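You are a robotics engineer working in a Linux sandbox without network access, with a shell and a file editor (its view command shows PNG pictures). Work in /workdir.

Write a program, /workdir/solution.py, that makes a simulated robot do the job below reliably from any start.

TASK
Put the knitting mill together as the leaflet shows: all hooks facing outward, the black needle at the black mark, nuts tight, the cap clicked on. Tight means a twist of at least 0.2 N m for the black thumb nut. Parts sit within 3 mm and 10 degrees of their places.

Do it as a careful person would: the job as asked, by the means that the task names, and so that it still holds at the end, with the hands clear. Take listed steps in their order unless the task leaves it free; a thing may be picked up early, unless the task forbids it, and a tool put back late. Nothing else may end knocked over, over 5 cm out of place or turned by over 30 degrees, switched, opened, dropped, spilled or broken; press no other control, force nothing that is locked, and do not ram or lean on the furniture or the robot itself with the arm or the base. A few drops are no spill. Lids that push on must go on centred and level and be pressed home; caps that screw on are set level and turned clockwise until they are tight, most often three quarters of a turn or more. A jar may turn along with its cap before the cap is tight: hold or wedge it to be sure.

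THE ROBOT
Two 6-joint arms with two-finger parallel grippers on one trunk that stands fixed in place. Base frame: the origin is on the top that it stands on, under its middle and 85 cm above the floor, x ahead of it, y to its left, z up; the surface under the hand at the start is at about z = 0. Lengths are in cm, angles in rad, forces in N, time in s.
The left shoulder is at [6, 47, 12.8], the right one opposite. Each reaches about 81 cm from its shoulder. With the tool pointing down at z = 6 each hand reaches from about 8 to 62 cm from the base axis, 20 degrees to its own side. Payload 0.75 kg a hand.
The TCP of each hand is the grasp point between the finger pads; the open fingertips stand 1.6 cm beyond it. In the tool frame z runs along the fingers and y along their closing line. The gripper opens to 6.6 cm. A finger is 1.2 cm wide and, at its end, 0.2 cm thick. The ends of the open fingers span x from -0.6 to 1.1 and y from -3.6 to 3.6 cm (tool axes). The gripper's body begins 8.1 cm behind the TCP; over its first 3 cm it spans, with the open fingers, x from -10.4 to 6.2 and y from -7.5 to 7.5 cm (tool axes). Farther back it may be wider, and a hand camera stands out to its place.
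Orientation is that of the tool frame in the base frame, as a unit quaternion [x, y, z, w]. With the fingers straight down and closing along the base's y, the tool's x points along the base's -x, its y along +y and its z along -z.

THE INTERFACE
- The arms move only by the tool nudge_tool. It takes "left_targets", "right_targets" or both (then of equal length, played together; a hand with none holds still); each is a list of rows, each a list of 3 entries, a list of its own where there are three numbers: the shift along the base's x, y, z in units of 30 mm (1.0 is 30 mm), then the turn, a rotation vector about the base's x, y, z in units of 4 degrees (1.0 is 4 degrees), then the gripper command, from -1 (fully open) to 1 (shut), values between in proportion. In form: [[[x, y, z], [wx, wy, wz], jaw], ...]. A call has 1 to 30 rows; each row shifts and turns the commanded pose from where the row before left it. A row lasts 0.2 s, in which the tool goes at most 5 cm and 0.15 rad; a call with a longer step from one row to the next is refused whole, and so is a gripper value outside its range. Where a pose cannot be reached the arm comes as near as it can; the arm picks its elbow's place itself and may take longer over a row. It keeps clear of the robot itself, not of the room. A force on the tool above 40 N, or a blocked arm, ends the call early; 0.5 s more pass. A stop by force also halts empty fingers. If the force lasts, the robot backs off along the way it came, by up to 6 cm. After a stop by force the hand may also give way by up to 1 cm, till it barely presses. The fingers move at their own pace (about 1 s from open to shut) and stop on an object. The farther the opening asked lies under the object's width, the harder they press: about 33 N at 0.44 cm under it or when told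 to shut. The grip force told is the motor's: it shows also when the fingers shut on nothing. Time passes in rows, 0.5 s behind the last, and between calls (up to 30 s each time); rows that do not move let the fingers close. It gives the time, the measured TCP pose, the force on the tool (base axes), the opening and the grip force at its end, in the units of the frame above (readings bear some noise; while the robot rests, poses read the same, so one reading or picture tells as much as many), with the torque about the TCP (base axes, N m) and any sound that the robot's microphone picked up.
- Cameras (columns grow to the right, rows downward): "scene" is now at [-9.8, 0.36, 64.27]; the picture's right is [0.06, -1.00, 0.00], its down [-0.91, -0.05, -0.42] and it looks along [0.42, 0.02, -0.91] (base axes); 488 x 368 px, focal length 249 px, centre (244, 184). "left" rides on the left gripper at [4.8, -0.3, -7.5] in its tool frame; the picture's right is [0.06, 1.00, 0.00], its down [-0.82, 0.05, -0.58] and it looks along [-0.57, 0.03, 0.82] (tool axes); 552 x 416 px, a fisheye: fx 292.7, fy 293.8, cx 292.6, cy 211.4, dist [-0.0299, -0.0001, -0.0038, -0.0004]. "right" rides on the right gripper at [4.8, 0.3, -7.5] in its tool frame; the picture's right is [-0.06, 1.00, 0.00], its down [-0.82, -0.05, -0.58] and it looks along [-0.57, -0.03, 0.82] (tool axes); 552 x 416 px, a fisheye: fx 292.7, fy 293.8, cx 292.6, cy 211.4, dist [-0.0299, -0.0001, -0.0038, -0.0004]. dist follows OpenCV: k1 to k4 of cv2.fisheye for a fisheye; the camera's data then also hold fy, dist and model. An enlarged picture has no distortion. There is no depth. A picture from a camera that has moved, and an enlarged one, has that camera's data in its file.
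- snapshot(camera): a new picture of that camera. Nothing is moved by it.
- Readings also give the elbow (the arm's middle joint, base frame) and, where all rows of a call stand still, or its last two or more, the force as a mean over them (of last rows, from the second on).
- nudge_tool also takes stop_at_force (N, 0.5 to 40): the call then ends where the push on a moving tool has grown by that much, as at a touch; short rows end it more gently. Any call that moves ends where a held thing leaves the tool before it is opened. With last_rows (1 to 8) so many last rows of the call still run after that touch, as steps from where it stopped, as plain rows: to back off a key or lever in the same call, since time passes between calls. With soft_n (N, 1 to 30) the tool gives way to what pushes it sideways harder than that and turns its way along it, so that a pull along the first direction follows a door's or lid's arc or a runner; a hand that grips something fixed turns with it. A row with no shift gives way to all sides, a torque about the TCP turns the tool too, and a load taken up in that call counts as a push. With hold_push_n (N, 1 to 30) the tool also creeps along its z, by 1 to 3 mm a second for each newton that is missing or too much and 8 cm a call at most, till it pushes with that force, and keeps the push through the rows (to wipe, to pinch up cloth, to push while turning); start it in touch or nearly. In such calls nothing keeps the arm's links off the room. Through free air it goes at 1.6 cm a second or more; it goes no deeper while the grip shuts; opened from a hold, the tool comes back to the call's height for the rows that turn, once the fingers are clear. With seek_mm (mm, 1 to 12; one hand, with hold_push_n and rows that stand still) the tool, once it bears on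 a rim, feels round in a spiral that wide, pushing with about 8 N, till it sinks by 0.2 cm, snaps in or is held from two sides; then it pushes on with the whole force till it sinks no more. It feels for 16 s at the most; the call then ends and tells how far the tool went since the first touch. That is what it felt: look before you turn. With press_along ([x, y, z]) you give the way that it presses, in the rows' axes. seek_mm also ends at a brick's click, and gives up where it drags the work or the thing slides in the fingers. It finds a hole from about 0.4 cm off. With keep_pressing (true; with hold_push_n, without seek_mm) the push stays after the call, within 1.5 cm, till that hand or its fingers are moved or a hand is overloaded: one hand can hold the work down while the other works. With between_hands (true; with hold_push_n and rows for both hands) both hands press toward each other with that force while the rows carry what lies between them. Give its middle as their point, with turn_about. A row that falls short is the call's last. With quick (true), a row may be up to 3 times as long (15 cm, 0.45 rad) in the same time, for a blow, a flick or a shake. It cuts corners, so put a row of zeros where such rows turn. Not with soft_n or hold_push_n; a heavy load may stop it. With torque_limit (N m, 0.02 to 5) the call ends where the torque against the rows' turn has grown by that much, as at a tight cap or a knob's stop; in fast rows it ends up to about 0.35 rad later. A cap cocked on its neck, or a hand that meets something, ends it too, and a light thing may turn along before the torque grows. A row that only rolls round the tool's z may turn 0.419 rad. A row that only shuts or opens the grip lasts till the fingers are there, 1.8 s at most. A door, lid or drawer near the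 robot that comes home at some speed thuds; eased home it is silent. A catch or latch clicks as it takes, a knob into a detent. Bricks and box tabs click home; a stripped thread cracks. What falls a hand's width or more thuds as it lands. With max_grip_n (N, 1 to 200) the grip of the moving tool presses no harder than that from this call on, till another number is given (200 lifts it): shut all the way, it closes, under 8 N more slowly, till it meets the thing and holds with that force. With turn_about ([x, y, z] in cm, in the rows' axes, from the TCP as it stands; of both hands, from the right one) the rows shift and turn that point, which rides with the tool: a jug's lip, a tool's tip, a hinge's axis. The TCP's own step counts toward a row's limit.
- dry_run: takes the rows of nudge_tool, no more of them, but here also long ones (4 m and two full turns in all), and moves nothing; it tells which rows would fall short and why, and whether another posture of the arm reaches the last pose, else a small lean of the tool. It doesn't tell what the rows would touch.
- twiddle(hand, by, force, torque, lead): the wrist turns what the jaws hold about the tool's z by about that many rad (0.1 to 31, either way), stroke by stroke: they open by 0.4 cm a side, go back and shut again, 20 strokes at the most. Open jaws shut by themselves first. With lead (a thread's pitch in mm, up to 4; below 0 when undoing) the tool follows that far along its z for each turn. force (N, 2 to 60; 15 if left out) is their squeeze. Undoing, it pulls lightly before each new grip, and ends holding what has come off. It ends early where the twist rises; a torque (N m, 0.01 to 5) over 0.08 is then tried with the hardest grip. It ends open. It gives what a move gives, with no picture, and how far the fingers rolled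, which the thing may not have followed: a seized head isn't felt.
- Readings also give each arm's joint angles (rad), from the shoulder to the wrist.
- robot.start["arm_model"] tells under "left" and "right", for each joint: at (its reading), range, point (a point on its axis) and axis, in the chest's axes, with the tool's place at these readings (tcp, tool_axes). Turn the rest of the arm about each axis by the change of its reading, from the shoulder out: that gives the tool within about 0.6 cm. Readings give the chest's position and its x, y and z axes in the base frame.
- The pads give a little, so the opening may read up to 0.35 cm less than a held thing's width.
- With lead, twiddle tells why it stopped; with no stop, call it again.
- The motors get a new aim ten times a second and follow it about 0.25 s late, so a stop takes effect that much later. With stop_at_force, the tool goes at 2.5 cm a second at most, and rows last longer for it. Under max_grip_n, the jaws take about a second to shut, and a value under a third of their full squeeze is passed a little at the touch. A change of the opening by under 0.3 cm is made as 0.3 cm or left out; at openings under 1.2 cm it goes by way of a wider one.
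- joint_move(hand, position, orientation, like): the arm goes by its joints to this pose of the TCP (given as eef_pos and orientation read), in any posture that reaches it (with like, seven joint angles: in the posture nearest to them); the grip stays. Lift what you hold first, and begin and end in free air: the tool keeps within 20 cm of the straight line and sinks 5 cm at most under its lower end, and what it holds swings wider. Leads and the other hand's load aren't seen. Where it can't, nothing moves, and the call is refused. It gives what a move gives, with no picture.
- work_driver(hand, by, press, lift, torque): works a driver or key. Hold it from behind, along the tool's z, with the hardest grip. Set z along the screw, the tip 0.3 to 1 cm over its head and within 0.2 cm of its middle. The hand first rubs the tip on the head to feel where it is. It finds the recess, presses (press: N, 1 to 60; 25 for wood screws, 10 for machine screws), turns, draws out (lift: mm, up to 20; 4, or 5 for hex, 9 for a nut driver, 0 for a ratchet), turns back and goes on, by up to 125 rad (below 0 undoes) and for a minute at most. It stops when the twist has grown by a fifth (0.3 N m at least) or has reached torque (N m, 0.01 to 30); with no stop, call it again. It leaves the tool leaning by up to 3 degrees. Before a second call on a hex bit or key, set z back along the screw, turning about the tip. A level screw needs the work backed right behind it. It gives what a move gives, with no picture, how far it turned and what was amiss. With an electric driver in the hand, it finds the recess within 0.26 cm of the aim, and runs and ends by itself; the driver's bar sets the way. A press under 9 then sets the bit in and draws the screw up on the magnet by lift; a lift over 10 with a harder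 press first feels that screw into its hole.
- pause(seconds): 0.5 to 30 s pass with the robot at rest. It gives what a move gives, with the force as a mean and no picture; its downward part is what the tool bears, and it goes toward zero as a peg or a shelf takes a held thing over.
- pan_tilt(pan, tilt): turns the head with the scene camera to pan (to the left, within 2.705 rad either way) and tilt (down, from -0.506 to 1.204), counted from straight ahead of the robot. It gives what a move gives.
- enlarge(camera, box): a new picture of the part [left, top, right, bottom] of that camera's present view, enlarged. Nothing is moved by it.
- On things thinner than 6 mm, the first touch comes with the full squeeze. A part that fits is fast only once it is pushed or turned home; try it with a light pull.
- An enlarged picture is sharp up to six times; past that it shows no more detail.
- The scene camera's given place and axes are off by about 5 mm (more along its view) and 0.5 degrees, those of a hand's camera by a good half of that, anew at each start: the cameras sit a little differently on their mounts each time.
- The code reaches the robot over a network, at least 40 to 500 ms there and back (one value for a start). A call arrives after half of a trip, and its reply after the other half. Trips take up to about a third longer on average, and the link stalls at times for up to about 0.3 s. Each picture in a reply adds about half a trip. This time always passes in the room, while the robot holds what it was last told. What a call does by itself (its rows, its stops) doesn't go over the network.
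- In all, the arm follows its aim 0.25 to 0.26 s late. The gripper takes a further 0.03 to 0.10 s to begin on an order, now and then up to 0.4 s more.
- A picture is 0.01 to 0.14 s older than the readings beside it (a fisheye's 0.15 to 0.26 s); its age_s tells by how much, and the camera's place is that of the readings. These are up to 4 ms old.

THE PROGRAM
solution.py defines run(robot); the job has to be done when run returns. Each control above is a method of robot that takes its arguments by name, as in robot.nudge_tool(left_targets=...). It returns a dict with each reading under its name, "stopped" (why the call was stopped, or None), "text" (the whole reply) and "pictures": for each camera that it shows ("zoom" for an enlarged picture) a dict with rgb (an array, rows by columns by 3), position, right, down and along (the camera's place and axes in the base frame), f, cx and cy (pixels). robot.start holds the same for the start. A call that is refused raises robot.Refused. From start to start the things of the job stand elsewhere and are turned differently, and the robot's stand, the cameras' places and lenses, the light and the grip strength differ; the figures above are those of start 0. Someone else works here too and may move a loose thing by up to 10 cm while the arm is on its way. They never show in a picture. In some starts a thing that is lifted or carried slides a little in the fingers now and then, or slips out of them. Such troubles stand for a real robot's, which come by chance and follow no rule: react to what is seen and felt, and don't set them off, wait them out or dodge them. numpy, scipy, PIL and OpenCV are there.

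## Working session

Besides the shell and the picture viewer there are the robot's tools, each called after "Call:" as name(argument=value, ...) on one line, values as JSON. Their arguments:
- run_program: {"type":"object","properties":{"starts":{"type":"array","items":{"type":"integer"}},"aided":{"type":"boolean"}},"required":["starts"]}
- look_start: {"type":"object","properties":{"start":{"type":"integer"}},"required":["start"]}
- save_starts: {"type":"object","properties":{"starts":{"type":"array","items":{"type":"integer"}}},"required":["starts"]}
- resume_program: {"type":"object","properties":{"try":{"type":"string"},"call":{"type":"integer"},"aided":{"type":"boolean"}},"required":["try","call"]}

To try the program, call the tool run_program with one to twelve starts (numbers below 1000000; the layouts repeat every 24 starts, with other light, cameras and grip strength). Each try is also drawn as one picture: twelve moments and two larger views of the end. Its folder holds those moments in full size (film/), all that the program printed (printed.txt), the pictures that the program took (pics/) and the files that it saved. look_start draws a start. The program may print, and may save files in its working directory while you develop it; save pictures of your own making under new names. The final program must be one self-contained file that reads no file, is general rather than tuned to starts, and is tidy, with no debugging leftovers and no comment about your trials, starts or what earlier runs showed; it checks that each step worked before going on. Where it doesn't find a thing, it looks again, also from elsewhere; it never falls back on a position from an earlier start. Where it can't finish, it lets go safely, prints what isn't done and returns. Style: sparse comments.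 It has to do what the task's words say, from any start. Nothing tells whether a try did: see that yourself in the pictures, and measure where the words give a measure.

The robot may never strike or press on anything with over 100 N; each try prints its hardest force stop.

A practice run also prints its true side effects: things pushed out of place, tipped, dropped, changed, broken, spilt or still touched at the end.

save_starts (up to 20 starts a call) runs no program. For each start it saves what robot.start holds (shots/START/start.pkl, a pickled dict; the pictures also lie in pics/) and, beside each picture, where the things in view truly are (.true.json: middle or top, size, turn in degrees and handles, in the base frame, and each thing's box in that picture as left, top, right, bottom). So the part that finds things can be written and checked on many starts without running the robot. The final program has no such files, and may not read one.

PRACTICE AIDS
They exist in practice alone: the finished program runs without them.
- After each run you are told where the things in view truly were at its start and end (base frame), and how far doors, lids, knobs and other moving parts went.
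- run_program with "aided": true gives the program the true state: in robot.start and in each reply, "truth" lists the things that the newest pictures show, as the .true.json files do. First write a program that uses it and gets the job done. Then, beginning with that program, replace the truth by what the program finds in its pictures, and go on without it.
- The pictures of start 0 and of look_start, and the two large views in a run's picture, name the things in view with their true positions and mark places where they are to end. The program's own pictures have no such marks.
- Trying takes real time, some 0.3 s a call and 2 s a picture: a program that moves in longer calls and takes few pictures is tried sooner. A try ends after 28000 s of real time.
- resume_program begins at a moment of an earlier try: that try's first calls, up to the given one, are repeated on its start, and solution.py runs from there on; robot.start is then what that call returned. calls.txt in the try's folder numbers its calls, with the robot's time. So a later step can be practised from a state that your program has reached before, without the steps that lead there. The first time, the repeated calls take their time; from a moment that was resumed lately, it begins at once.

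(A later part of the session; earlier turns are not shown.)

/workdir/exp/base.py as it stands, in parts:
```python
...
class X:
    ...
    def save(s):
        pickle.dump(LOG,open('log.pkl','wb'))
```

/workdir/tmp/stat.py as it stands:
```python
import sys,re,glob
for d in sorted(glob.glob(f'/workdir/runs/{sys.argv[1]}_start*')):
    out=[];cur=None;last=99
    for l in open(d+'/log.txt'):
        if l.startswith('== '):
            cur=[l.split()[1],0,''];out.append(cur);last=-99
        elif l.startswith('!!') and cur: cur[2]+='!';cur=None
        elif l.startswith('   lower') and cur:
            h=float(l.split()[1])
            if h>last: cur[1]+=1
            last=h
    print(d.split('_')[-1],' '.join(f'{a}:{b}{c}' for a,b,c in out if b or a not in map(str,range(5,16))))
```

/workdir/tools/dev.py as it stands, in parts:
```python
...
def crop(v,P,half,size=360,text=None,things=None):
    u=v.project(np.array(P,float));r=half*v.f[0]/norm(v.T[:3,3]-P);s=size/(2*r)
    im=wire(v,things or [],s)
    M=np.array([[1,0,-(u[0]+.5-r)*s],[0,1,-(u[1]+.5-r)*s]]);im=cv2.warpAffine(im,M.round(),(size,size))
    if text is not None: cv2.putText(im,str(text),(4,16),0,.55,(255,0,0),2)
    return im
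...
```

Call:
run_program(starts=[93,95,114,115,116,117,118,119,120,121,122,123])

```text
start 93: the program ran to its end; ended at 1135 s after 700 calls; force stops 0; side effects: none; picture: runs/060_start93/film.png
truly, at the start (base frame, cm): yellow gear ring middle [23.6, 37.7, 1.3], turned -101.0 degrees; teal clamp ring middle [24.8, -24.0, 1.4], turned -50.0 degrees; black hook needle middle [11.0, 21.4, 4.5], turned -180.0 degrees; blue hook needle middle [11.0, 17.8, 4.5], turned -180.0 degrees; blue hook needle middle [11.0, 14.2, 4.5], turned -180.0 degrees; blue hook needle middle [11.0, -14.2, 4.5], turned -180.0 degrees; blue hook needle middle [11.0, -17.8, 4.5], turned -180.0 degrees; blue hook needle middle [11.0, -21.4, 4.5], turned -180.0 degrees; blue hook needle middle [11.0, -25.0, 4.5], turned -180.0 degrees; blue hook needle middle [11.0, -28.6, 4.5], turned -180.0 degrees; blue hook needle middle [11.0, -32.2, 4.5], turned -180.0 degrees; blue hook needle middle [11.0, 32.2, 4.5], turned -180.0 degrees; blue hook needle middle [11.0, 28.6, 4.5], turned -180.0 degrees; blue hook needle middle [11.0, 25.0, 4.5], turned -180.0 degrees; white crank wheel middle [10.9, -2.8, 4.2], turned -90.0 degrees; green yarn guide middle [28.3, 18.5, 1.5], turned 116.0 degrees
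truly, at the end (base frame, cm): yellow gear ring middle [23.7, 0.0, 3.0], turned 176.0 degrees; teal clamp ring middle [23.7, 0.1, 4.4], turned -62.0 degrees; black hook needle middle [18.7, 0.1, 8.1], turned 178.0 degrees; blue hook needle middle [26.3, 4.2, 8.1], turned 59.0 degrees; blue hook needle middle [28.1, 2.3, 8.1], turned 28.0 degrees; blue hook needle middle [28.7, -0.2, 8.1], turned -2.0 degrees; blue hook needle middle [28.0, -2.7, 8.1], turned -32.0 degrees; blue hook needle middle [26.0, -4.5, 8.1], turned -62.0 degrees; blue hook needle middle [23.5, -5.1, 8.1], turned -92.0 degrees; blue hook needle middle [21.0, -4.3, 8.1], turned -122.0 degrees; blue hook needle middle [19.2, -2.5, 8.1], turned -152.0 degrees; blue hook needle middle [19.4, 2.6, 8.1], turned 148.0 degrees; blue hook needle middle [21.3, 4.4, 8.1], turned 118.0 degrees; blue hook needle middle [23.9, 5.0, 8.1], turned 88.0 degrees; white crank wheel middle [17.5, -6.9, 5.6], turned -93.0 degrees; green yarn guide middle [30.1, 4.1, 6.6], turned 33.0 degrees
The mill is put together.

start 95: the program ran to its end; ended at 1224 s after 705 calls; force stops 0; side effects: none; picture: runs/060_start95/film.png
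truly, at the start (base frame, cm): yellow gear ring middle [31.7, 34.1, 1.3], turned 120.0 degrees; teal clamp ring middle [24.8, -24.0, 1.4], turned -50.0 degrees; black hook needle middle [11.0, 21.4, 4.5], turned -180.0 degrees; blue hook needle middle [11.0, 17.8, 4.5], turned -180.0 degrees; blue hook needle middle [11.0, 14.2, 4.5], turned -180.0 degrees; blue hook needle middle [11.0, -14.2, 4.5], turned -180.0 degrees; blue hook needle middle [11.0, -17.8, 4.5], turned -180.0 degrees; blue hook needle middle [11.0, -21.4, 4.5], turned -180.0 degrees; blue hook needle middle [11.0, -25.0, 4.5], turned -180.0 degrees; blue hook needle middle [11.0, -28.6, 4.5], turned -180.0 degrees; blue hook needle middle [11.0, -32.2, 4.5], turned -180.0 degrees; blue hook needle middle [11.0, 32.2, 4.5], turned -180.0 degrees; blue hook needle middle [11.0, 28.6, 4.5], turned -180.0 degrees; blue hook needle middle [11.0, 25.0, 4.5], turned -180.0 degrees; white crank wheel middle [10.9, -2.8, 4.2], turned -90.0 degrees; green yarn guide middle [34.5, 20.7, 1.1], turned 26.0 degrees
truly, at the end (base frame, cm): yellow gear ring middle [23.4, 0.0, 3.0], turned 118.0 degrees; teal clamp ring middle [23.4, 0.0, 4.4], turned -62.0 degrees; black hook needle middle [18.3, 0.1, 8.1], turned 178.0 degrees; blue hook needle middle [26.0, 4.2, 8.1], turned 58.0 degrees; blue hook needle middle [27.9, 2.3, 8.1], turned 28.0 degrees; blue hook needle middle [28.3, -0.3, 8.1], turned -3.0 degrees; blue hook needle middle [27.6, -2.8, 8.1], turned -32.0 degrees; blue hook needle middle [25.6, -4.6, 8.1], turned -62.0 degrees; blue hook needle middle [23.2, -5.1, 8.1], turned -92.0 degrees; blue hook needle middle [20.7, -4.4, 8.1], turned -123.0 degrees; blue hook needle middle [18.9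, -2.5, 8.1], turned -153.0 degrees; blue hook needle middle [19.1, 2.7, 8.1], turned 148.0 degrees; blue hook needle middle [21.1, 4.4, 8.1], turned 118.0 degrees; blue hook needle middle [23.6, 5.0, 8.1], turned 87.0 degrees; white crank wheel middle [17.1, -6.9, 5.6], turned -92.0 degrees; green yarn guide middle [29.9, 4.1, 6.6], turned 33.0 degrees
The mill is put together.

start 114: the program ran to its end; ended at 1255 s after 727 calls; force stops 0; side effects: none; picture: runs/060_start114/film.png
truly, at the start (base frame, cm): yellow gear ring middle [32.4, 26.1, 1.6], turned -82.0 degrees; teal clamp ring middle [24.8, -24.0, 1.4], turned -50.0 degrees; black hook needle middle [11.0, 21.4, 4.5], turned 180.0 degrees; blue hook needle middle [11.0, 17.8, 4.5], turned 180.0 degrees; blue hook needle middle [11.0, 14.2, 4.5], turned 180.0 degrees; blue hook needle middle [11.0, -14.2, 4.5], turned 180.0 degrees; blue hook needle middle [11.0, -17.8, 4.5], turned 180.0 degrees; blue hook needle middle [11.0, -21.4, 4.5], turned 180.0 degrees; blue hook needle middle [11.0, -25.0, 4.5], turned 180.0 degrees; blue hook needle middle [11.0, -28.6, 4.5], turned 180.0 degrees; blue hook needle middle [11.0, -32.2, 4.5], turned 180.0 degrees; blue hook needle middle [11.0, 32.2, 4.5], turned 180.0 degrees; blue hook needle middle [11.0, 28.6, 4.5], turned 180.0 degrees; blue hook needle middle [11.0, 25.0, 4.5], turned 180.0 degrees; white crank wheel middle [10.9, -2.8, 4.2], turned -90.0 degrees; green yarn guide middle [35.6, 14.2, 0.8], turned -155.0 degrees
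truly, at the end (base frame, cm): yellow gear ring middle [23.5, 0.0, 3.0], turned -165.0 degrees; teal clamp ring middle [23.7, 0.0, 4.4], turned -62.0 degrees; black hook needle middle [18.6, 0.2, 8.1], turned 178.0 degrees; blue hook needle middle [26.2, 4.3, 8.1], turned 58.0 degrees; blue hook needle middle [28.1, 2.4, 8.1], turned 28.0 degrees; blue hook needle middle [28.6, -0.2, 8.1], turned -2.0 degrees; blue hook needle middle [27.9, -2.7, 8.1], turned -32.0 degrees; blue hook needle middle [26.0, -4.4, 8.1], turned -62.0 degrees; blue hook needle middle [23.4, -5.0, 8.1], turned -92.0 degrees; blue hook needle middle [20.9, -4.3, 8.1], turned -121.0 degrees; blue hook needle middle [19.2, -2.4, 8.1], turned -152.0 degrees; blue hook needle middle [19.3, 2.7, 8.1], turned 148.0 degrees; blue hook needle middle [21.3, 4.5, 8.1], turned 118.0 degrees; blue hook needle middle [23.8, 5.0, 8.1], turned 88.0 degrees; white crank wheel middle [17.4, -6.9, 5.6], turned -92.0 degrees; green yarn guide middle [30.0, 4.1, 6.5], turned 33.0 degrees
The mill is put together.

start 115: the program ran to its end; ended at 1254 s after 779 calls; force stops 0; side effects: none; picture: runs/060_start115/film.png
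truly, at the start (base frame, cm): yellow gear ring middle [31.4, 29.2, 1.5], turned 96.0 degrees; teal clamp ring middle [24.8, -24.0, 1.4], turned -50.0 degrees; black hook needle middle [11.0, 21.4, 4.5], turned -180.0 degrees; blue hook needle middle [11.0, 17.8, 4.5], turned -180.0 degrees; blue hook needle middle [11.0, 14.2, 4.5], turned -180.0 degrees; blue hook needle middle [11.0, -14.2, 4.5], turned -180.0 degrees; blue hook needle middle [11.0, -17.8, 4.5], turned -180.0 degrees; blue hook needle middle [11.0, -21.4, 4.5], turned -180.0 degrees; blue hook needle middle [11.0, -25.0, 4.5], turned -180.0 degrees; blue hook needle middle [11.0, -28.6, 4.5], turned -180.0 degrees; blue hook needle middle [11.0, -32.2, 4.5], turned -180.0 degrees; blue hook needle middle [11.0, 32.2, 4.5], turned -180.0 degrees; blue hook needle middle [11.0, 28.6, 4.5], turned -180.0 degrees; blue hook needle middle [11.0, 25.0, 4.5], turned -180.0 degrees; white crank wheel middle [10.9, -2.8, 4.2], turned -90.0 degrees; green yarn guide middle [21.9, 17.2, 1.5], turned 171.0 degrees
truly, at the end (base frame, cm): yellow gear ring middle [23.7, 0.2, 3.0], turned 94.0 degrees; teal clamp ring middle [23.7, 0.1, 4.4], turned -63.0 degrees; black hook needle middle [18.6, 0.4, 8.1], turned 178.0 degrees; blue hook needle middle [26.4, 4.4, 8.1], turned 58.0 degrees; blue hook needle middle [28.1, 2.5, 8.1], turned 28.0 degrees; blue hook needle middle [28.7, -0.1, 8.1], turned -2.0 degrees; blue hook needle middle [28.0, -2.5, 8.1], turned -32.0 degrees; blue hook needle middle [26.0, -4.3, 8.1], turned -63.0 degrees; blue hook needle middle [23.5, -4.9, 8.1], turned -92.0 degrees; blue hook needle middle [21.0, -4.1, 8.1], turned -122.0 degrees; blue hook needle middle [19.2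, -2.2, 8.1], turned -152.0 degrees; blue hook needle middle [19.4, 2.9, 8.1], turned 148.0 degrees; blue hook needle middle [21.3, 4.6, 8.1], turned 118.0 degrees; blue hook needle middle [23.9, 5.2, 8.1], turned 88.0 degrees; white crank wheel middle [17.4, -6.7, 5.6], turned -93.0 degrees; green yarn guide middle [30.1, 4.2, 6.5], turned 33.0 degrees
The mill is put together.

start 116: the program ran to its end; ended at 1554 s after 965 calls; force stops 0; side effects: none; picture: runs/060_start116/film.png
truly, at the start (base frame, cm): yellow gear ring middle [25.5, 34.8, 1.5], turned -19.0 degrees; teal clamp ring middle [24.8, -24.0, 1.4], turned -50.0 degrees; black hook needle middle [11.0, 21.4, 4.5], turned 180.0 degrees; blue hook needle middle [11.0, 17.8, 4.5], turned 180.0 degrees; blue hook needle middle [11.0, 14.2, 4.5], turned 180.0 degrees; blue hook needle middle [11.0, -14.2, 4.5], turned 180.0 degrees; blue hook needle middle [11.0, -17.8, 4.5], turned 180.0 degrees; blue hook needle middle [11.0, -21.4, 4.5], turned 180.0 degrees; blue hook needle middle [11.0, -25.0, 4.5], turned 180.0 degrees; blue hook needle middle [11.0, -28.6, 4.5], turned 180.0 degrees; blue hook needle middle [11.0, -32.2, 4.5], turned 180.0 degrees; blue hook needle middle [11.0, 32.2, 4.5], turned 180.0 degrees; blue hook needle middle [11.0, 28.6, 4.5], turned 180.0 degrees; blue hook needle middle [11.0, 25.0, 4.5], turned 180.0 degrees; white crank wheel middle [10.9, -2.8, 4.2], turned -90.0 degrees; green yarn guide middle [19.6, 14.8, 1.5], turned -74.0 degrees
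truly, at the end (base frame, cm): yellow gear ring middle [23.7, 0.5, 3.0], turned -102.0 degrees; teal clamp ring middle [23.7, 0.5, 4.4], turned -63.0 degrees; black hook needle middle [18.6, 0.7, 8.1], turned 177.0 degrees; blue hook needle middle [26.4, 4.6, 8.1], turned 57.0 degrees; blue hook needle middle [28.2, 2.7, 8.1], turned 27.0 degrees; blue hook needle middle [28.7, 0.2, 8.1], turned -3.0 degrees; blue hook needle middle [27.9, -2.4, 8.1], turned -33.0 degrees; blue hook needle middle [25.9, -4.1, 8.1], turned -64.0 degrees; blue hook needle middle [23.4, -4.6, 8.1], turned -93.0 degrees; blue hook needle middle [20.9, -3.8, 8.1], turned -123.0 degrees; blue hook needle middle [19.2, -1.8, 8.1], turned -153.0 degrees; blue hook needle middle [19.4, 3.2, 8.1], turned 147.0 degrees; blue hook needle middle [21.3, 4.9, 8.1], turned 117.0 degrees; blue hook needle middle [23.9, 5.4, 8.1], turned 87.0 degrees; white crank wheel middle [17.3, -6.4, 5.6], turned -97.0 degrees; green yarn guide middle [30.2, 4.5, 6.6], turned 32.0 degrees
The mill is put together.

start 117: the program ran to its end; ended at 1155 s after 694 calls; force stops 0; side effects: none; picture: runs/060_start117/film.png
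truly, at the start (base frame, cm): yellow gear ring middle [23.6, 37.7, 1.3], turned -101.0 degrees; teal clamp ring middle [24.8, -24.0, 1.4], turned -50.0 degrees; black hook needle middle [11.0, 21.4, 4.5], turned -180.0 degrees; blue hook needle middle [11.0, 17.8, 4.5], turned -180.0 degrees; blue hook needle middle [11.0, 14.2, 4.5], turned -180.0 degrees; blue hook needle middle [11.0, -17.8, 4.5], turned -180.0 degrees; blue hook needle middle [11.0, -21.4, 4.5], turned -180.0 degrees; blue hook needle middle [11.0, -25.0, 4.5], turned -180.0 degrees; blue hook needle middle [11.0, -28.6, 4.5], turned -180.0 degrees; blue hook needle middle [11.0, -32.2, 4.5], turned -180.0 degrees; blue hook needle middle [11.0, 32.2, 4.5], turned -180.0 degrees; blue hook needle middle [11.0, 28.6, 4.5], turned -180.0 degrees; blue hook needle middle [11.0, 25.0, 4.5], turned -180.0 degrees; white crank wheel middle [10.9, -2.8, 4.2], turned -90.0 degrees; green yarn guide middle [28.3, 18.5, 1.5], turned 116.0 degrees; orange row counter middle [16.2, 24.8, 2.0], turned 3.0 degrees
truly, at the end (base frame, cm): yellow gear ring middle [23.6, 0.1, 3.0], turned 176.0 degrees; teal clamp ring middle [23.7, 0.1, 4.4], turned -62.0 degrees; black hook needle middle [18.6, 0.3, 8.1], turned 178.0 degrees; blue hook needle middle [26.4, 4.4, 8.1], turned 58.0 degrees; blue hook needle middle [28.1, 2.4, 8.1], turned 28.0 degrees; blue hook needle middle [28.7, -0.1, 8.1], turned -2.0 degrees; blue hook needle middle [27.9, -2.6, 8.1], turned -32.0 degrees; blue hook needle middle [26.1, -4.4, 8.1], turned -62.0 degrees; blue hook needle middle [23.5, -4.9, 8.1], turned -92.0 degrees; blue hook needle middle [21.0, -4.2, 8.1], turned -122.0 degrees; blue hook needle middle [19.2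, -2.3, 8.1], turned -152.0 degrees; blue hook needle middle [19.4, 2.7, 8.1], turned 148.0 degrees; blue hook needle middle [21.3, 4.5, 8.1], turned 118.0 degrees; blue hook needle middle [23.8, 5.1, 8.1], turned 88.0 degrees; white crank wheel middle [17.4, -6.8, 5.6], turned -92.0 degrees; green yarn guide middle [30.1, 4.2, 6.6], turned 33.0 degrees
The mill is put together.

start 118: the program ran to its end; ended at 1348 s after 796 calls; force stops 0; side effects: none; picture: runs/060_start118/film.png
truly, at the start (base frame, cm): yellow gear ring middle [28.4, 32.4, 1.5], turned 177.0 degrees; teal clamp ring middle [24.8, -24.0, 1.4], turned -50.0 degrees; black hook needle middle [11.0, 21.4, 4.5], turned -180.0 degrees; blue hook needle middle [11.0, 17.8, 4.5], turned -180.0 degrees; blue hook needle middle [11.0, 14.2, 4.5], turned -180.0 degrees; blue hook needle middle [11.0, -17.8, 4.5], turned -180.0 degrees; blue hook needle middle [11.0, -21.4, 4.5], turned -180.0 degrees; blue hook needle middle [11.0, -25.0, 4.5], turned -180.0 degrees; blue hook needle middle [11.0, -28.6, 4.5], turned -180.0 degrees; blue hook needle middle [11.0, -32.2, 4.5], turned -180.0 degrees; blue hook needle middle [11.0, 32.2, 4.5], turned -180.0 degrees; blue hook needle middle [11.0, 28.6, 4.5], turned -180.0 degrees; blue hook needle middle [11.0, 25.0, 4.5], turned -180.0 degrees; white crank wheel middle [10.9, -2.8, 4.2], turned -90.0 degrees; green yarn guide middle [40.5, 20.9, 0.6], turned -162.0 degrees; orange row counter middle [5.7, 34.2, 1.0], turned 96.0 degrees
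truly, at the end (base frame, cm): yellow gear ring middle [23.9, 0.3, 3.0], turned 79.0 degrees; teal clamp ring middle [23.9, 0.4, 4.4], turned -61.0 degrees; black hook needle middle [18.9, 0.5, 8.1], turned 178.0 degrees; blue hook needle middle [26.5, 4.6, 8.1], turned 58.0 degrees; blue hook needle middle [28.4, 2.7, 8.1], turned 28.0 degrees; blue hook needle middle [29.0, 0.2, 8.1], turned -2.0 degrees; blue hook needle middle [28.2, -2.3, 8.1], turned -32.0 degrees; blue hook needle middle [26.3, -4.1, 8.1], turned -62.0 degrees; blue hook needle middle [23.7, -4.8, 8.1], turned -92.0 degrees; blue hook needle middle [21.3, -4.0, 8.1], turned -122.0 degrees; blue hook needle middle [19.4, -2.1, 8.1], turned -152.0 degrees; blue hook needle middle [19.6, 3.0, 8.1], turned 148.0 degrees; blue hook needle middle [21.6, 4.7, 8.1], turned 118.0 degrees; blue hook needle middle [24.1, 5.3, 8.1], turned 88.0 degrees; white crank wheel middle [17.7, -6.6, 5.6], turned -95.0 degrees; green yarn guide middle [30.4, 4.5, 6.6], turned 33.0 degrees
The mill is put together.

start 119: the program ran to its end; ended at 1289 s after 736 calls; force stops 0; side effects: none; picture: runs/060_start119/film.png
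truly, at the start (base frame, cm): yellow gear ring middle [31.7, 34.1, 1.3], turned 120.0 degrees; teal clamp ring middle [24.8, -24.0, 1.4], turned -50.0 degrees; black hook needle middle [11.0, 21.4, 4.5], turned -180.0 degrees; blue hook needle middle [11.0, 17.8, 4.5], turned -180.0 degrees; blue hook needle middle [11.0, 14.2, 4.5], turned -180.0 degrees; blue hook needle middle [11.0, -14.2, 4.5], turned -180.0 degrees; blue hook needle middle [11.0, -17.8, 4.5], turned -180.0 degrees; blue hook needle middle [11.0, -21.4, 4.5], turned -180.0 degrees; blue hook needle middle [11.0, -25.0, 4.5], turned -180.0 degrees; blue hook needle middle [11.0, -28.6, 4.5], turned -180.0 degrees; blue hook needle middle [11.0, -32.2, 4.5], turned -180.0 degrees; blue hook needle middle [11.0, 32.2, 4.5], turned -180.0 degrees; blue hook needle middle [11.0, 28.6, 4.5], turned -180.0 degrees; blue hook needle middle [11.0, 25.0, 4.5], turned -180.0 degrees; white crank wheel middle [10.9, -2.8, 4.2], turned -90.0 degrees; green yarn guide middle [34.5, 20.7, 1.1], turned 26.0 degrees
truly, at the end (base frame, cm): yellow gear ring middle [23.9, 0.1, 3.0], turned 16.0 degrees; teal clamp ring middle [24.0, 0.0, 4.4], turned -63.0 degrees; black hook needle middle [18.9, 0.3, 8.1], turned 177.0 degrees; blue hook needle middle [26.7, 4.3, 8.1], turned 57.0 degrees; blue hook needle middle [28.4, 2.4, 8.1], turned 27.0 degrees; blue hook needle middle [28.9, -0.2, 8.1], turned -3.0 degrees; blue hook needle middle [28.2, -2.7, 8.1], turned -33.0 degrees; blue hook needle middle [26.2, -4.4, 8.1], turned -63.0 degrees; blue hook needle middle [23.7, -5.0, 8.1], turned -93.0 degrees; blue hook needle middle [21.2, -4.2, 8.1], turned -123.0 degrees; blue hook needle middle [19.4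, -2.3, 8.1], turned -153.0 degrees; blue hook needle middle [19.7, 2.8, 8.1], turned 147.0 degrees; blue hook needle middle [21.6, 4.6, 8.1], turned 116.0 degrees; blue hook needle middle [24.2, 5.1, 8.1], turned 87.0 degrees; white crank wheel middle [17.5, -6.8, 5.6], turned -93.0 degrees; green yarn guide middle [30.3, 4.1, 6.5], turned 32.0 degrees
The mill is put together.

start 120: the program ran to its end; ended at 1259 s after 692 calls; force stops 0; side effects: none; picture: runs/060_start120/film.png
truly, at the start (base frame, cm): yellow gear ring middle [32.4, 31.1, 1.4], turned -71.0 degrees; teal clamp ring middle [24.8, -24.0, 1.4], turned -50.0 degrees; black hook needle middle [11.0, 21.4, 4.5], turned -180.0 degrees; blue hook needle middle [11.0, 17.8, 4.5], turned -180.0 degrees; blue hook needle middle [11.0, 14.2, 4.5], turned -180.0 degrees; blue hook needle middle [11.0, -14.2, 4.5], turned -180.0 degrees; blue hook needle middle [11.0, -17.8, 4.5], turned -180.0 degrees; blue hook needle middle [11.0, -21.4, 4.5], turned -180.0 degrees; blue hook needle middle [11.0, -25.0, 4.5], turned -180.0 degrees; blue hook needle middle [11.0, -28.6, 4.5], turned -180.0 degrees; blue hook needle middle [11.0, -32.2, 4.5], turned -180.0 degrees; blue hook needle middle [11.0, 32.2, 4.5], turned -180.0 degrees; blue hook needle middle [11.0, 28.6, 4.5], turned -180.0 degrees; blue hook needle middle [11.0, 25.0, 4.5], turned -180.0 degrees; white crank wheel middle [10.9, -2.8, 4.2], turned -90.0 degrees; green yarn guide middle [19.4, 24.0, 1.5], turned -78.0 degrees
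truly, at the end (base frame, cm): yellow gear ring middle [24.1, 0.2, 3.0], turned -72.0 degrees; teal clamp ring middle [24.1, 0.2, 4.4], turned -60.0 degrees; black hook needle middle [19.0, 0.1, 8.1], turned 179.0 degrees; blue hook needle middle [26.6, 4.4, 8.1], turned 59.0 degrees; blue hook needle middle [28.4, 2.6, 8.1], turned 29.0 degrees; blue hook needle middle [29.1, 0.0, 8.1], turned -1.0 degrees; blue hook needle middle [28.4, -2.5, 8.1], turned -31.0 degrees; blue hook needle middle [26.5, -4.3, 8.1], turned -61.0 degrees; blue hook needle middle [24.0, -5.0, 8.1], turned -91.0 degrees; blue hook needle middle [21.4, -4.2, 8.1], turned -121.0 degrees; blue hook needle middle [19.6, -2.4, 8.1], turned -151.0 degrees; blue hook needle middle [19.7, 2.7, 8.1], turned 149.0 degrees; blue hook needle middle [21.5, 4.5, 8.1], turned 119.0 degrees; blue hook needle middle [24.1, 5.1, 8.1], turned 89.0 degrees; white crank wheel middle [18.0, -6.9, 5.6], turned -93.0 degrees; green yarn guide middle [30.3, 4.4, 6.5], turned 34.0 degrees
The mill is put together.

start 121: the program ran to its end; ended at 1291 s after 759 calls; force stops 0; side effects: none; picture: runs/060_start121/film.png
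truly, at the start (base frame, cm): yellow gear ring middle [29.7, 35.4, 1.3], turned -26.0 degrees; teal clamp ring middle [24.8, -24.0, 1.4], turned -50.0 degrees; black hook needle middle [11.0, 21.4, 4.5], turned -180.0 degrees; blue hook needle middle [11.0, 17.8, 4.5], turned -180.0 degrees; blue hook needle middle [11.0, 14.2, 4.5], turned -180.0 degrees; blue hook needle middle [11.0, -14.2, 4.5], turned -180.0 degrees; blue hook needle middle [11.0, -17.8, 4.5], turned -180.0 degrees; blue hook needle middle [11.0, -21.4, 4.5], turned -180.0 degrees; blue hook needle middle [11.0, -25.0, 4.5], turned -180.0 degrees; blue hook needle middle [11.0, -28.6, 4.5], turned -180.0 degrees; blue hook needle middle [11.0, -32.2, 4.5], turned -180.0 degrees; blue hook needle middle [11.0, 32.2, 4.5], turned -180.0 degrees; blue hook needle middle [11.0, 28.6, 4.5], turned -180.0 degrees; blue hook needle middle [11.0, 25.0, 4.5], turned -180.0 degrees; white crank wheel middle [10.9, -2.8, 4.2], turned -90.0 degrees; green yarn guide middle [36.3, 14.9, 1.2], turned -28.0 degrees
truly, at the end (base frame, cm): yellow gear ring middle [23.5, 0.1, 3.0], turned -50.0 degrees; teal clamp ring middle [23.5, 0.2, 4.4], turned -63.0 degrees; black hook needle middle [18.4, 0.5, 8.1], turned 177.0 degrees; blue hook needle middle [26.3, 4.4, 8.1], turned 57.0 degrees; blue hook needle middle [28.0, 2.4, 8.1], turned 27.0 degrees; blue hook needle middle [28.5, -0.1, 8.1], turned -3.0 degrees; blue hook needle middle [27.7, -2.7, 8.1], turned -33.0 degrees; blue hook needle middle [25.8, -4.3, 8.1], turned -63.0 degrees; blue hook needle middle [23.2, -4.9, 8.1], turned -94.0 degrees; blue hook needle middle [20.7, -4.1, 8.1], turned -123.0 degrees; blue hook needle middle [18.9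, -2.2, 8.1], turned -154.0 degrees; blue hook needle middle [19.3, 2.9, 8.1], turned 147.0 degrees; blue hook needle middle [21.2, 4.7, 8.1], turned 117.0 degrees; blue hook needle middle [23.8, 5.1, 8.1], turned 87.0 degrees; white crank wheel middle [17.1, -6.6, 5.6], turned -95.0 degrees; green yarn guide middle [29.9, 4.1, 6.5], turned 32.0 degrees
The mill is put together.

start 122: the program ran to its end; ended at 1395 s after 803 calls; force stops 0; side effects: none; picture: runs/060_start122/film.png
truly, at the start (base frame, cm): yellow gear ring middle [27.2, 29.3, 1.6], turned 92.0 degrees; teal clamp ring middle [24.8, -24.0, 1.4], turned -50.0 degrees; black hook needle middle [11.0, 21.4, 4.5], turned 180.0 degrees; blue hook needle middle [11.0, 17.8, 4.5], turned 180.0 degrees; blue hook needle middle [11.0, 14.2, 4.5], turned 180.0 degrees; blue hook needle middle [11.0, -14.2, 4.5], turned 180.0 degrees; blue hook needle middle [11.0, -17.8, 4.5], turned 180.0 degrees; blue hook needle middle [11.0, -21.4, 4.5], turned 180.0 degrees; blue hook needle middle [11.0, -25.0, 4.5], turned 180.0 degrees; blue hook needle middle [11.0, -28.6, 4.5], turned 180.0 degrees; blue hook needle middle [11.0, -32.2, 4.5], turned 180.0 degrees; blue hook needle middle [11.0, 32.2, 4.5], turned 180.0 degrees; blue hook needle middle [11.0, 28.6, 4.5], turned 180.0 degrees; blue hook needle middle [11.0, 25.0, 4.5], turned 180.0 degrees; white crank wheel middle [10.9, -2.8, 4.2], turned -90.0 degrees; green yarn guide middle [28.4, 17.2, 1.5], turned 159.0 degrees
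truly, at the end (base frame, cm): yellow gear ring middle [23.9, 0.1, 3.0], turned 111.0 degrees; teal clamp ring middle [23.9, 0.1, 4.4], turned -62.0 degrees; black hook needle middle [18.7, 0.3, 8.1], turned 178.0 degrees; blue hook needle middle [26.5, 4.4, 8.1], turned 59.0 degrees; blue hook needle middle [28.3, 2.5, 8.1], turned 29.0 degrees; blue hook needle middle [28.9, -0.1, 8.1], turned -2.0 degrees; blue hook needle middle [28.1, -2.6, 8.1], turned -32.0 degrees; blue hook needle middle [26.2, -4.4, 8.1], turned -62.0 degrees; blue hook needle middle [23.7, -5.0, 8.1], turned -92.0 degrees; blue hook needle middle [21.2, -4.2, 8.1], turned -122.0 degrees; blue hook needle middle [19.4, -2.3, 8.1], turned -152.0 degrees; blue hook needle middle [19.5, 2.8, 8.1], turned 148.0 degrees; blue hook needle middle [21.4, 4.5, 8.1], turned 118.0 degrees; blue hook needle middle [23.9, 5.1, 8.1], turned 88.0 degrees; white crank wheel middle [17.6, -6.8, 5.6], turned -93.0 degrees; green yarn guide middle [30.2, 4.3, 6.6], turned 33.0 degrees
The mill is put together.

start 123: the program ran to its end; ended at 1211 s after 700 calls; force stops 0; side effects: none; picture: runs/060_start123/film.png
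truly, at the start (base frame, cm): yellow gear ring middle [23.3, 29.5, 1.6], turned 127.0 degrees; teal clamp ring middle [24.8, -24.0, 1.4], turned -50.0 degrees; black hook needle middle [11.0, 21.4, 4.5], turned 180.0 degrees; blue hook needle middle [11.0, 17.8, 4.5], turned 180.0 degrees; blue hook needle middle [11.0, 14.2, 4.5], turned 180.0 degrees; blue hook needle middle [11.0, -14.2, 4.5], turned 180.0 degrees; blue hook needle middle [11.0, -17.8, 4.5], turned 180.0 degrees; blue hook needle middle [11.0, -21.4, 4.5], turned 180.0 degrees; blue hook needle middle [11.0, -25.0, 4.5], turned 180.0 degrees; blue hook needle middle [11.0, -28.6, 4.5], turned 180.0 degrees; blue hook needle middle [11.0, -32.2, 4.5], turned 180.0 degrees; blue hook needle middle [11.0, 32.2, 4.5], turned 180.0 degrees; blue hook needle middle [11.0, 28.6, 4.5], turned 180.0 degrees; blue hook needle middle [11.0, 25.0, 4.5], turned 180.0 degrees; white crank wheel middle [10.9, -2.8, 4.2], turned -90.0 degrees; green yarn guide middle [40.2, 20.8, 0.6], turned 92.0 degrees
truly, at the end (base frame, cm): yellow gear ring middle [23.6, 0.1, 3.0], turned 145.0 degrees; teal clamp ring middle [23.6, 0.0, 4.4], turned -62.0 degrees; black hook needle middle [18.6, 0.2, 8.1], turned 178.0 degrees; blue hook needle middle [26.4, 4.2, 8.1], turned 58.0 degrees; blue hook needle middle [28.1, 2.3, 8.1], turned 28.0 degrees; blue hook needle middle [28.6, -0.2, 8.1], turned -2.0 degrees; blue hook needle middle [27.9, -2.7, 8.1], turned -32.0 degrees; blue hook needle middle [25.9, -4.5, 8.1], turned -63.0 degrees; blue hook needle middle [23.4, -5.1, 8.1], turned -92.0 degrees; blue hook needle middle [20.9, -4.2, 8.1], turned -122.0 degrees; blue hook needle middle [19.1, -2.3, 8.1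], turned -152.0 degrees; blue hook needle middle [19.4, 2.8, 8.1], turned 148.0 degrees; blue hook needle middle [21.3, 4.5, 8.1], turned 118.0 degrees; blue hook needle middle [23.8, 5.1, 8.1], turned 88.0 degrees; white crank wheel middle [17.3, -6.8, 5.6], turned -94.0 degrees; green yarn guide middle [30.0, 4.1, 6.5], turned 33.0 degrees
The mill is put together.
```

```bash
cd /workdir && ls runs/060_start93 runs/060_start93/film; cat runs/060_start93/printed.txt; head -5 runs/060_start93/calls.txt; tail -5 runs/060_start93/calls.txt; python3 -c "
from PIL import Image
import glob
for f in sorted(glob.glob('runs/060_start93/film/*'))+['runs/060_start93/film.png']: print(f, Image.open(f).size)"; cat tmp/sum.sh
```

```text
runs/060_start93:
calls.txt
film
film.png
pics
printed.txt
solution.py

runs/060_start93/film:
00_0s.png
01_40s.png
02_92s.png
03_136s.png
04_192s.png
05_303s.png
06_403s.png
07_619s.png
08_726s.png
09_852s.png
10_1052s.png
11_1135s.png
The mill is put together.
1 2.4 s nudge_tool
2 5.0 s nudge_tool
3 9.1 s nudge_tool
4 11.7 s nudge_tool
5 12.8 s pan_tilt
696 1131.9 s snapshot
697 1131.9 s enlarge
698 1132.1 s enlarge
699 1135.2 s enlarge
700 1135.3 s enlarge
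runs/060_start93/film/00_0s.png (640, 400)
runs/060_start93/film/01_40s.png (640, 400)
runs/060_start93/film/02_92s.png (640, 400)
runs/060_start93/film/03_136s.png (640, 400)
runs/060_start93/film/04_192s.png (640, 400)
runs/060_start93/film/05_303s.png (640, 400)
runs/060_start93/film/06_403s.png (640, 400)
runs/060_start93/film/07_619s.png (640, 400)
runs/060_start93/film/08_726s.png (640, 400)
runs/060_start93/film/09_852s.png (640, 400)
runs/060_start93/film/10_1052s.png (640, 400)
runs/060_start93/film/11_1135s.png (640, 400)
runs/060_start93/film.png (1280, 1000)
#!/bin/bash
cd /workdir; python3 tmp/stat.py $1 | sed -E 's/ [0-9]+:1( |$)/ /g; s/ [0-9]+:1( |$)/ /g; s/ [0-9]+:1( |$)/ /g'
for d in runs/$1_start*; do echo "--- $d $(grep twist $d/log.txt | awk '{printf $2" "}') $(grep HEARD $d/log.txt | awk '{printf $2" "}') $(grep DONE $d/log.txt)"; grep -E '^!!|Error' $d/log.txt | cut -c1-150 | head -${2:-8}; done
```

View /workdir/runs/060_start116/film.png

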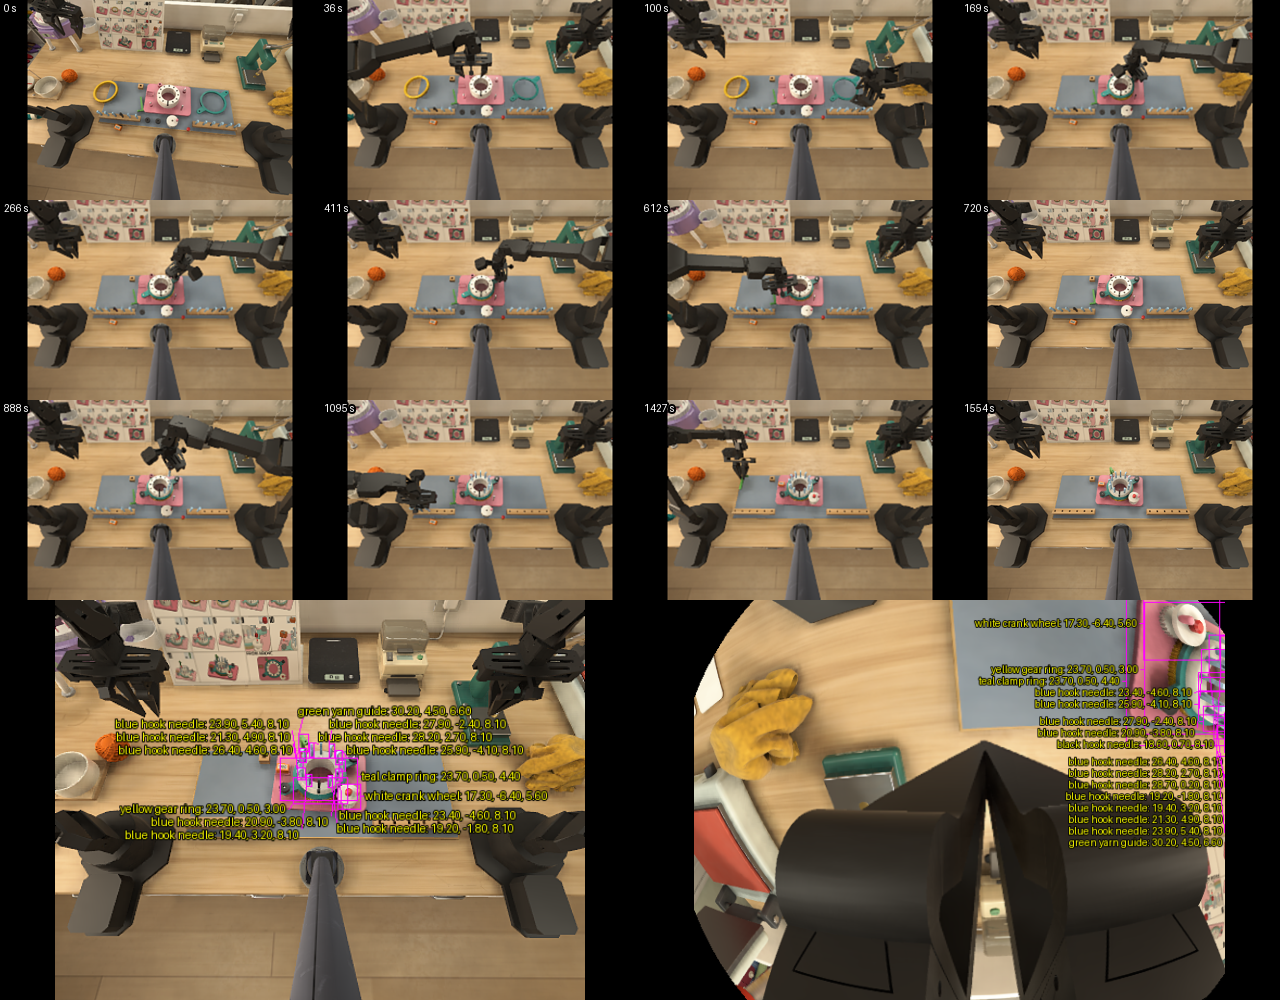

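```bash
cd /workdir && ls runs/060_start93/pics | tail -12; ls runs/060_start93/pics | wc -l; python3 - <<'P'
import glob,re
from PIL import Image, ImageDraw
S=[93,95,114,115,116,117,118,119,120,121,122,123]
for s in S:
    L=open(f'runs/060_start{s}/calls.txt').read().splitlines()
    kinds={}
    for l in L:
        k=' '.join(l.split()[3:])
        kinds[k]=kinds.get(k,0)+1
    print(s,kinds)
P
```

```text
746_zoom.json
746_zoom.png
751_scene.json
751_scene.png
752_zoom.json
752_zoom.png
753_zoom.json
753_zoom.png
754_zoom.json
754_zoom.png
755_zoom.json
755_zoom.png
254
93 {'nudge_tool': 557, 'pan_tilt': 1, 'snapshot': 41, 'enlarge': 83, 'dry_run': 18}
95 {'nudge_tool': 547, 'pan_tilt': 1, 'snapshot': 42, 'enlarge': 86, 'dry_run': 29}
114 {'nudge_tool': 573, 'pan_tilt': 1, 'snapshot': 45, 'enlarge': 89, 'dry_run': 19}
115 {'nudge_tool': 629, 'pan_tilt': 1, 'snapshot': 43, 'enlarge': 86, 'dry_run': 20}
116 {'nudge_tool': 804, 'pan_tilt': 1, 'snapshot': 45, 'enlarge': 98, 'dry_run': 17}
117 {'nudge_tool': 552, 'pan_tilt': 1, 'snapshot': 41, 'enlarge': 83, 'dry_run': 17}
118 {'nudge_tool': 622, 'pan_tilt': 1, 'snapshot': 43, 'enlarge': 89, 'dry_run': 41}
119 {'nudge_tool': 591, 'pan_tilt': 1, 'snapshot': 41, 'enlarge': 85, 'dry_run': 18}
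120 {'nudge_tool': 550, 'pan_tilt': 1, 'snapshot': 41, 'enlarge': 83, 'dry_run': 17}
121 {'nudge_tool': 612, 'pan_tilt': 1, 'snapshot': 41, 'enlarge': 88, 'dry_run': 17}
122 {'nudge_tool': 583, 'pan_tilt': 1, 'snapshot': 41, 'enlarge': 159, 'dry_run': 19}
123 {'nudge_tool': 556, 'pan_tilt': 1, 'snapshot': 41, 'enlarge': 84, 'dry_run': 18}
```

```bash
cd /workdir && python3 - <<'P'
import glob,re,json
import numpy as np
from PIL import Image, ImageDraw
S=[93,95,114,115,116,117,118,119,120,121,122,123]
ims=[]
for s in S:
    fs=sorted(glob.glob(f'runs/060_start{s}/pics/*.png'),key=lambda f:int(f.split('/')[-1].split('_')[0]))
    i=max(k for k,f in enumerate(fs) if f.endswith('scene.png'))
    im=Image.open(fs[i+2]).convert('RGB'); print(s,fs[i+2],im.size)
    w,h=im.size
    im=im.crop((int(w*.1),int(h*.05),int(w*.9),int(h*.95))).resize((520,440),Image.LANCZOS)
    ImageDraw.Draw(im).text((4,4),str(s),fill=(255,255,0)); ims.append(im)
for n in range(2):
    sh=Image.new('RGB',(520*3,440*2))
    for k,im in enumerate(ims[6*n:6*n+6]): sh.paste(im,(520*(k%3),440*(k//3)))
    sh.save(f'tmp/end060_{n}.png')
P
```

```text
93 runs/060_start93/pics/753_zoom.png (488, 368)
95 runs/060_start95/pics/760_zoom.png (488, 368)
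114 runs/060_start114/pics/783_zoom.png (488, 368)
115 runs/060_start115/pics/836_zoom.png (488, 368)
116 runs/060_start116/pics/1027_zoom.png (488, 368)
117 runs/060_start117/pics/748_zoom.png (488, 368)
118 runs/060_start118/pics/854_zoom.png (488, 368)
119 runs/060_start119/pics/792_zoom.png (488, 368)
120 runs/060_start120/pics/746_zoom.png (488, 368)
121 runs/060_start121/pics/816_zoom.png (488, 368)
122 runs/060_start122/pics/862_zoom.png (488, 368)
123 runs/060_start123/pics/755_zoom.png (488, 368)
```

View /workdir/tmp/end060_0.png

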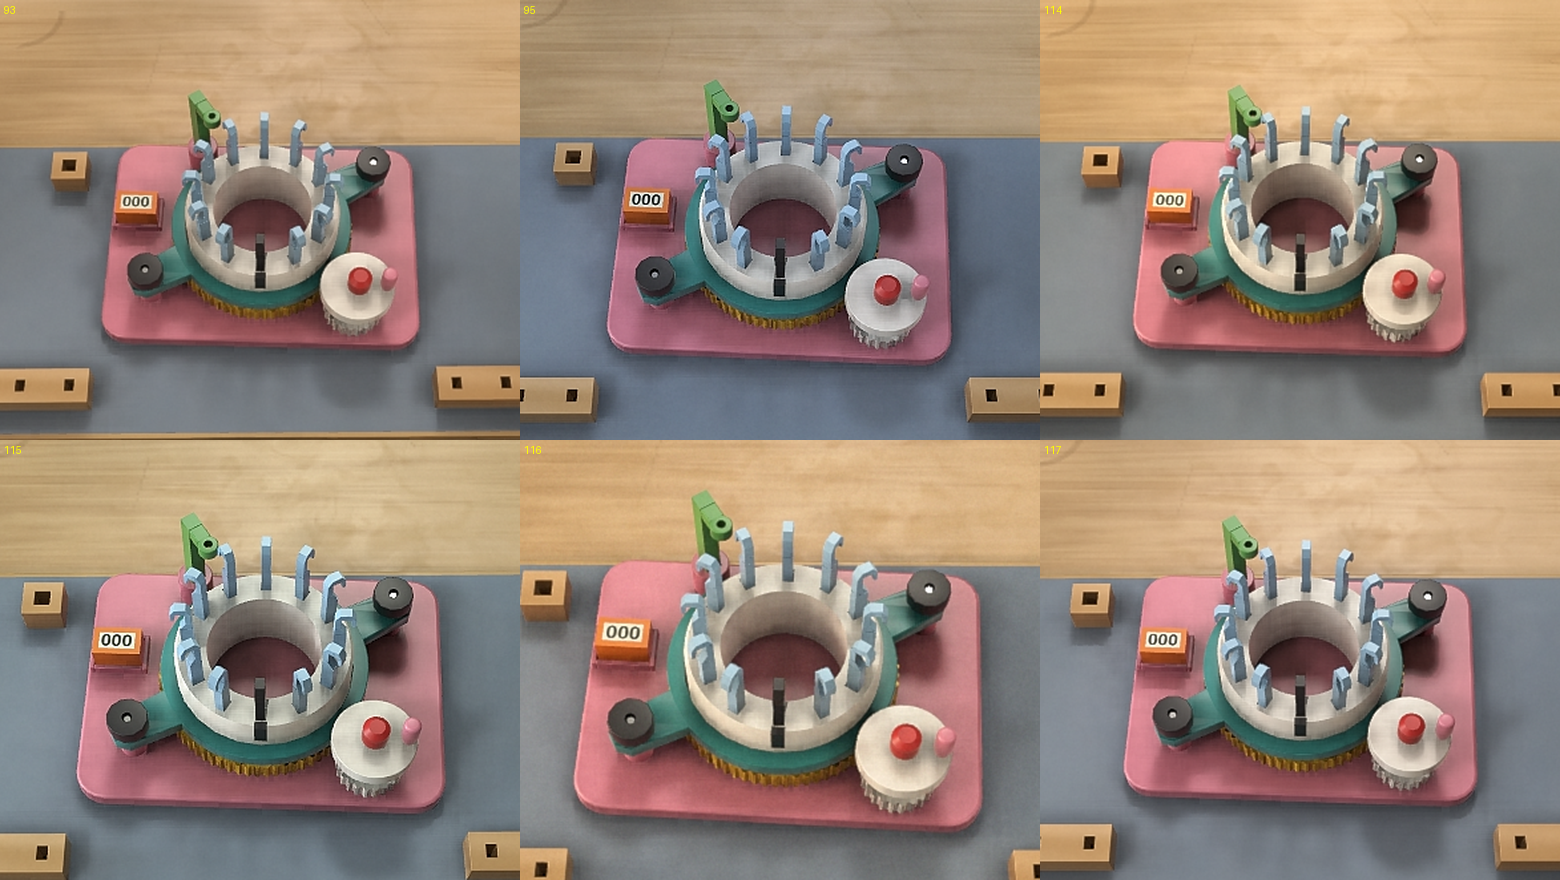

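View /workdir/tmp/end060_1.png

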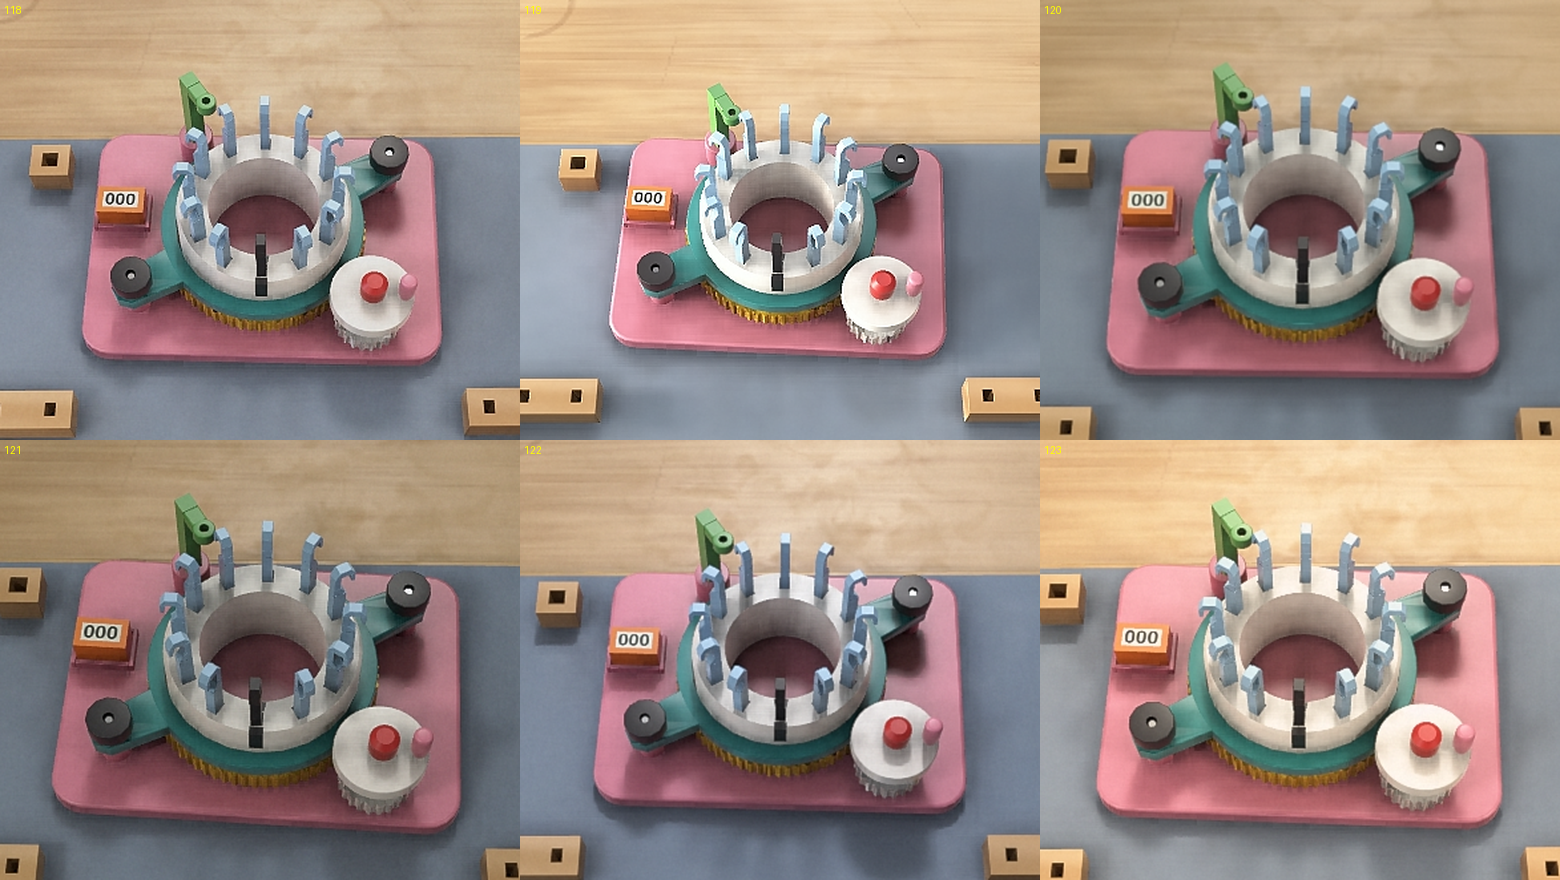

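```bash
cd /workdir && python3 - <<'P'
import glob,re,json
S=[93,95,114,115,116,117,118,119,120,121,122,123]
for s in S:
    fs=sorted(glob.glob(f'runs/060_start{s}/pics/*.png'),key=lambda f:int(f.split('/')[-1].split('_')[0]))
    L=[l.split() for l in open(f'runs/060_start{s}/calls.txt').read().splitlines()]
    pics=[l for l in L if l[3] in('snapshot','enlarge')]
    names=[f.split('/')[-1][:-4] for f in fs]
    print(s,len(pics),len(names),[n for n in names if 'scene' in n])
P
cat runs/060_start114/pics/$(ls runs/060_start114/pics | grep json | sed -n 30p)
```

```text
93 124 127 ['000_scene', '007_scene', '009_scene', '218_scene', '315_scene', '751_scene']
95 128 131 ['000_scene', '007_scene', '009_scene', '223_scene', '316_scene', '758_scene']
114 134 137 ['000_scene', '007_scene', '009_scene', '217_scene', '308_scene', '781_scene']
115 129 132 ['000_scene', '007_scene', '009_scene', '262_scene', '357_scene', '834_scene']
116 143 146 ['000_scene', '008_scene', '010_scene', '291_scene', '504_scene', '967_scene', '1025_scene']
117 124 127 ['000_scene', '008_scene', '010_scene', '213_scene', '305_scene', '746_scene']
118 132 135 ['000_scene', '008_scene', '010_scene', '218_scene', '319_scene', '852_scene']
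119 126 129 ['000_scene', '007_scene', '009_scene', '232_scene', '334_scene', '790_scene']
120 124 127 ['000_scene', '007_scene', '009_scene', '215_scene', '304_scene', '744_scene']
121 129 132 ['000_scene', '008_scene', '010_scene', '226_scene', '370_scene', '814_scene']
122 200 203 ['000_scene', '008_scene', '010_scene', '269_scene', '395_scene', '860_scene']
123 125 128 ['000_scene', '008_scene', '010_scene', '216_scene', '317_scene', '753_scene']
{"position": [6.05, -15.65, 21.6], "right": [-0.6507, 0.7592, 0.01], "down": [0.476, 0.3976, 0.7844], "along": [0.5916, 0.5152, -0.6201], "f": 292.7, "cx": 292.6, "cy": 211.4, "fy": 293.8, "dist": [-0.0299, -0.0001, -0.0038, -0.0004], "model": "fisheye", "age_s": 0.185}
```

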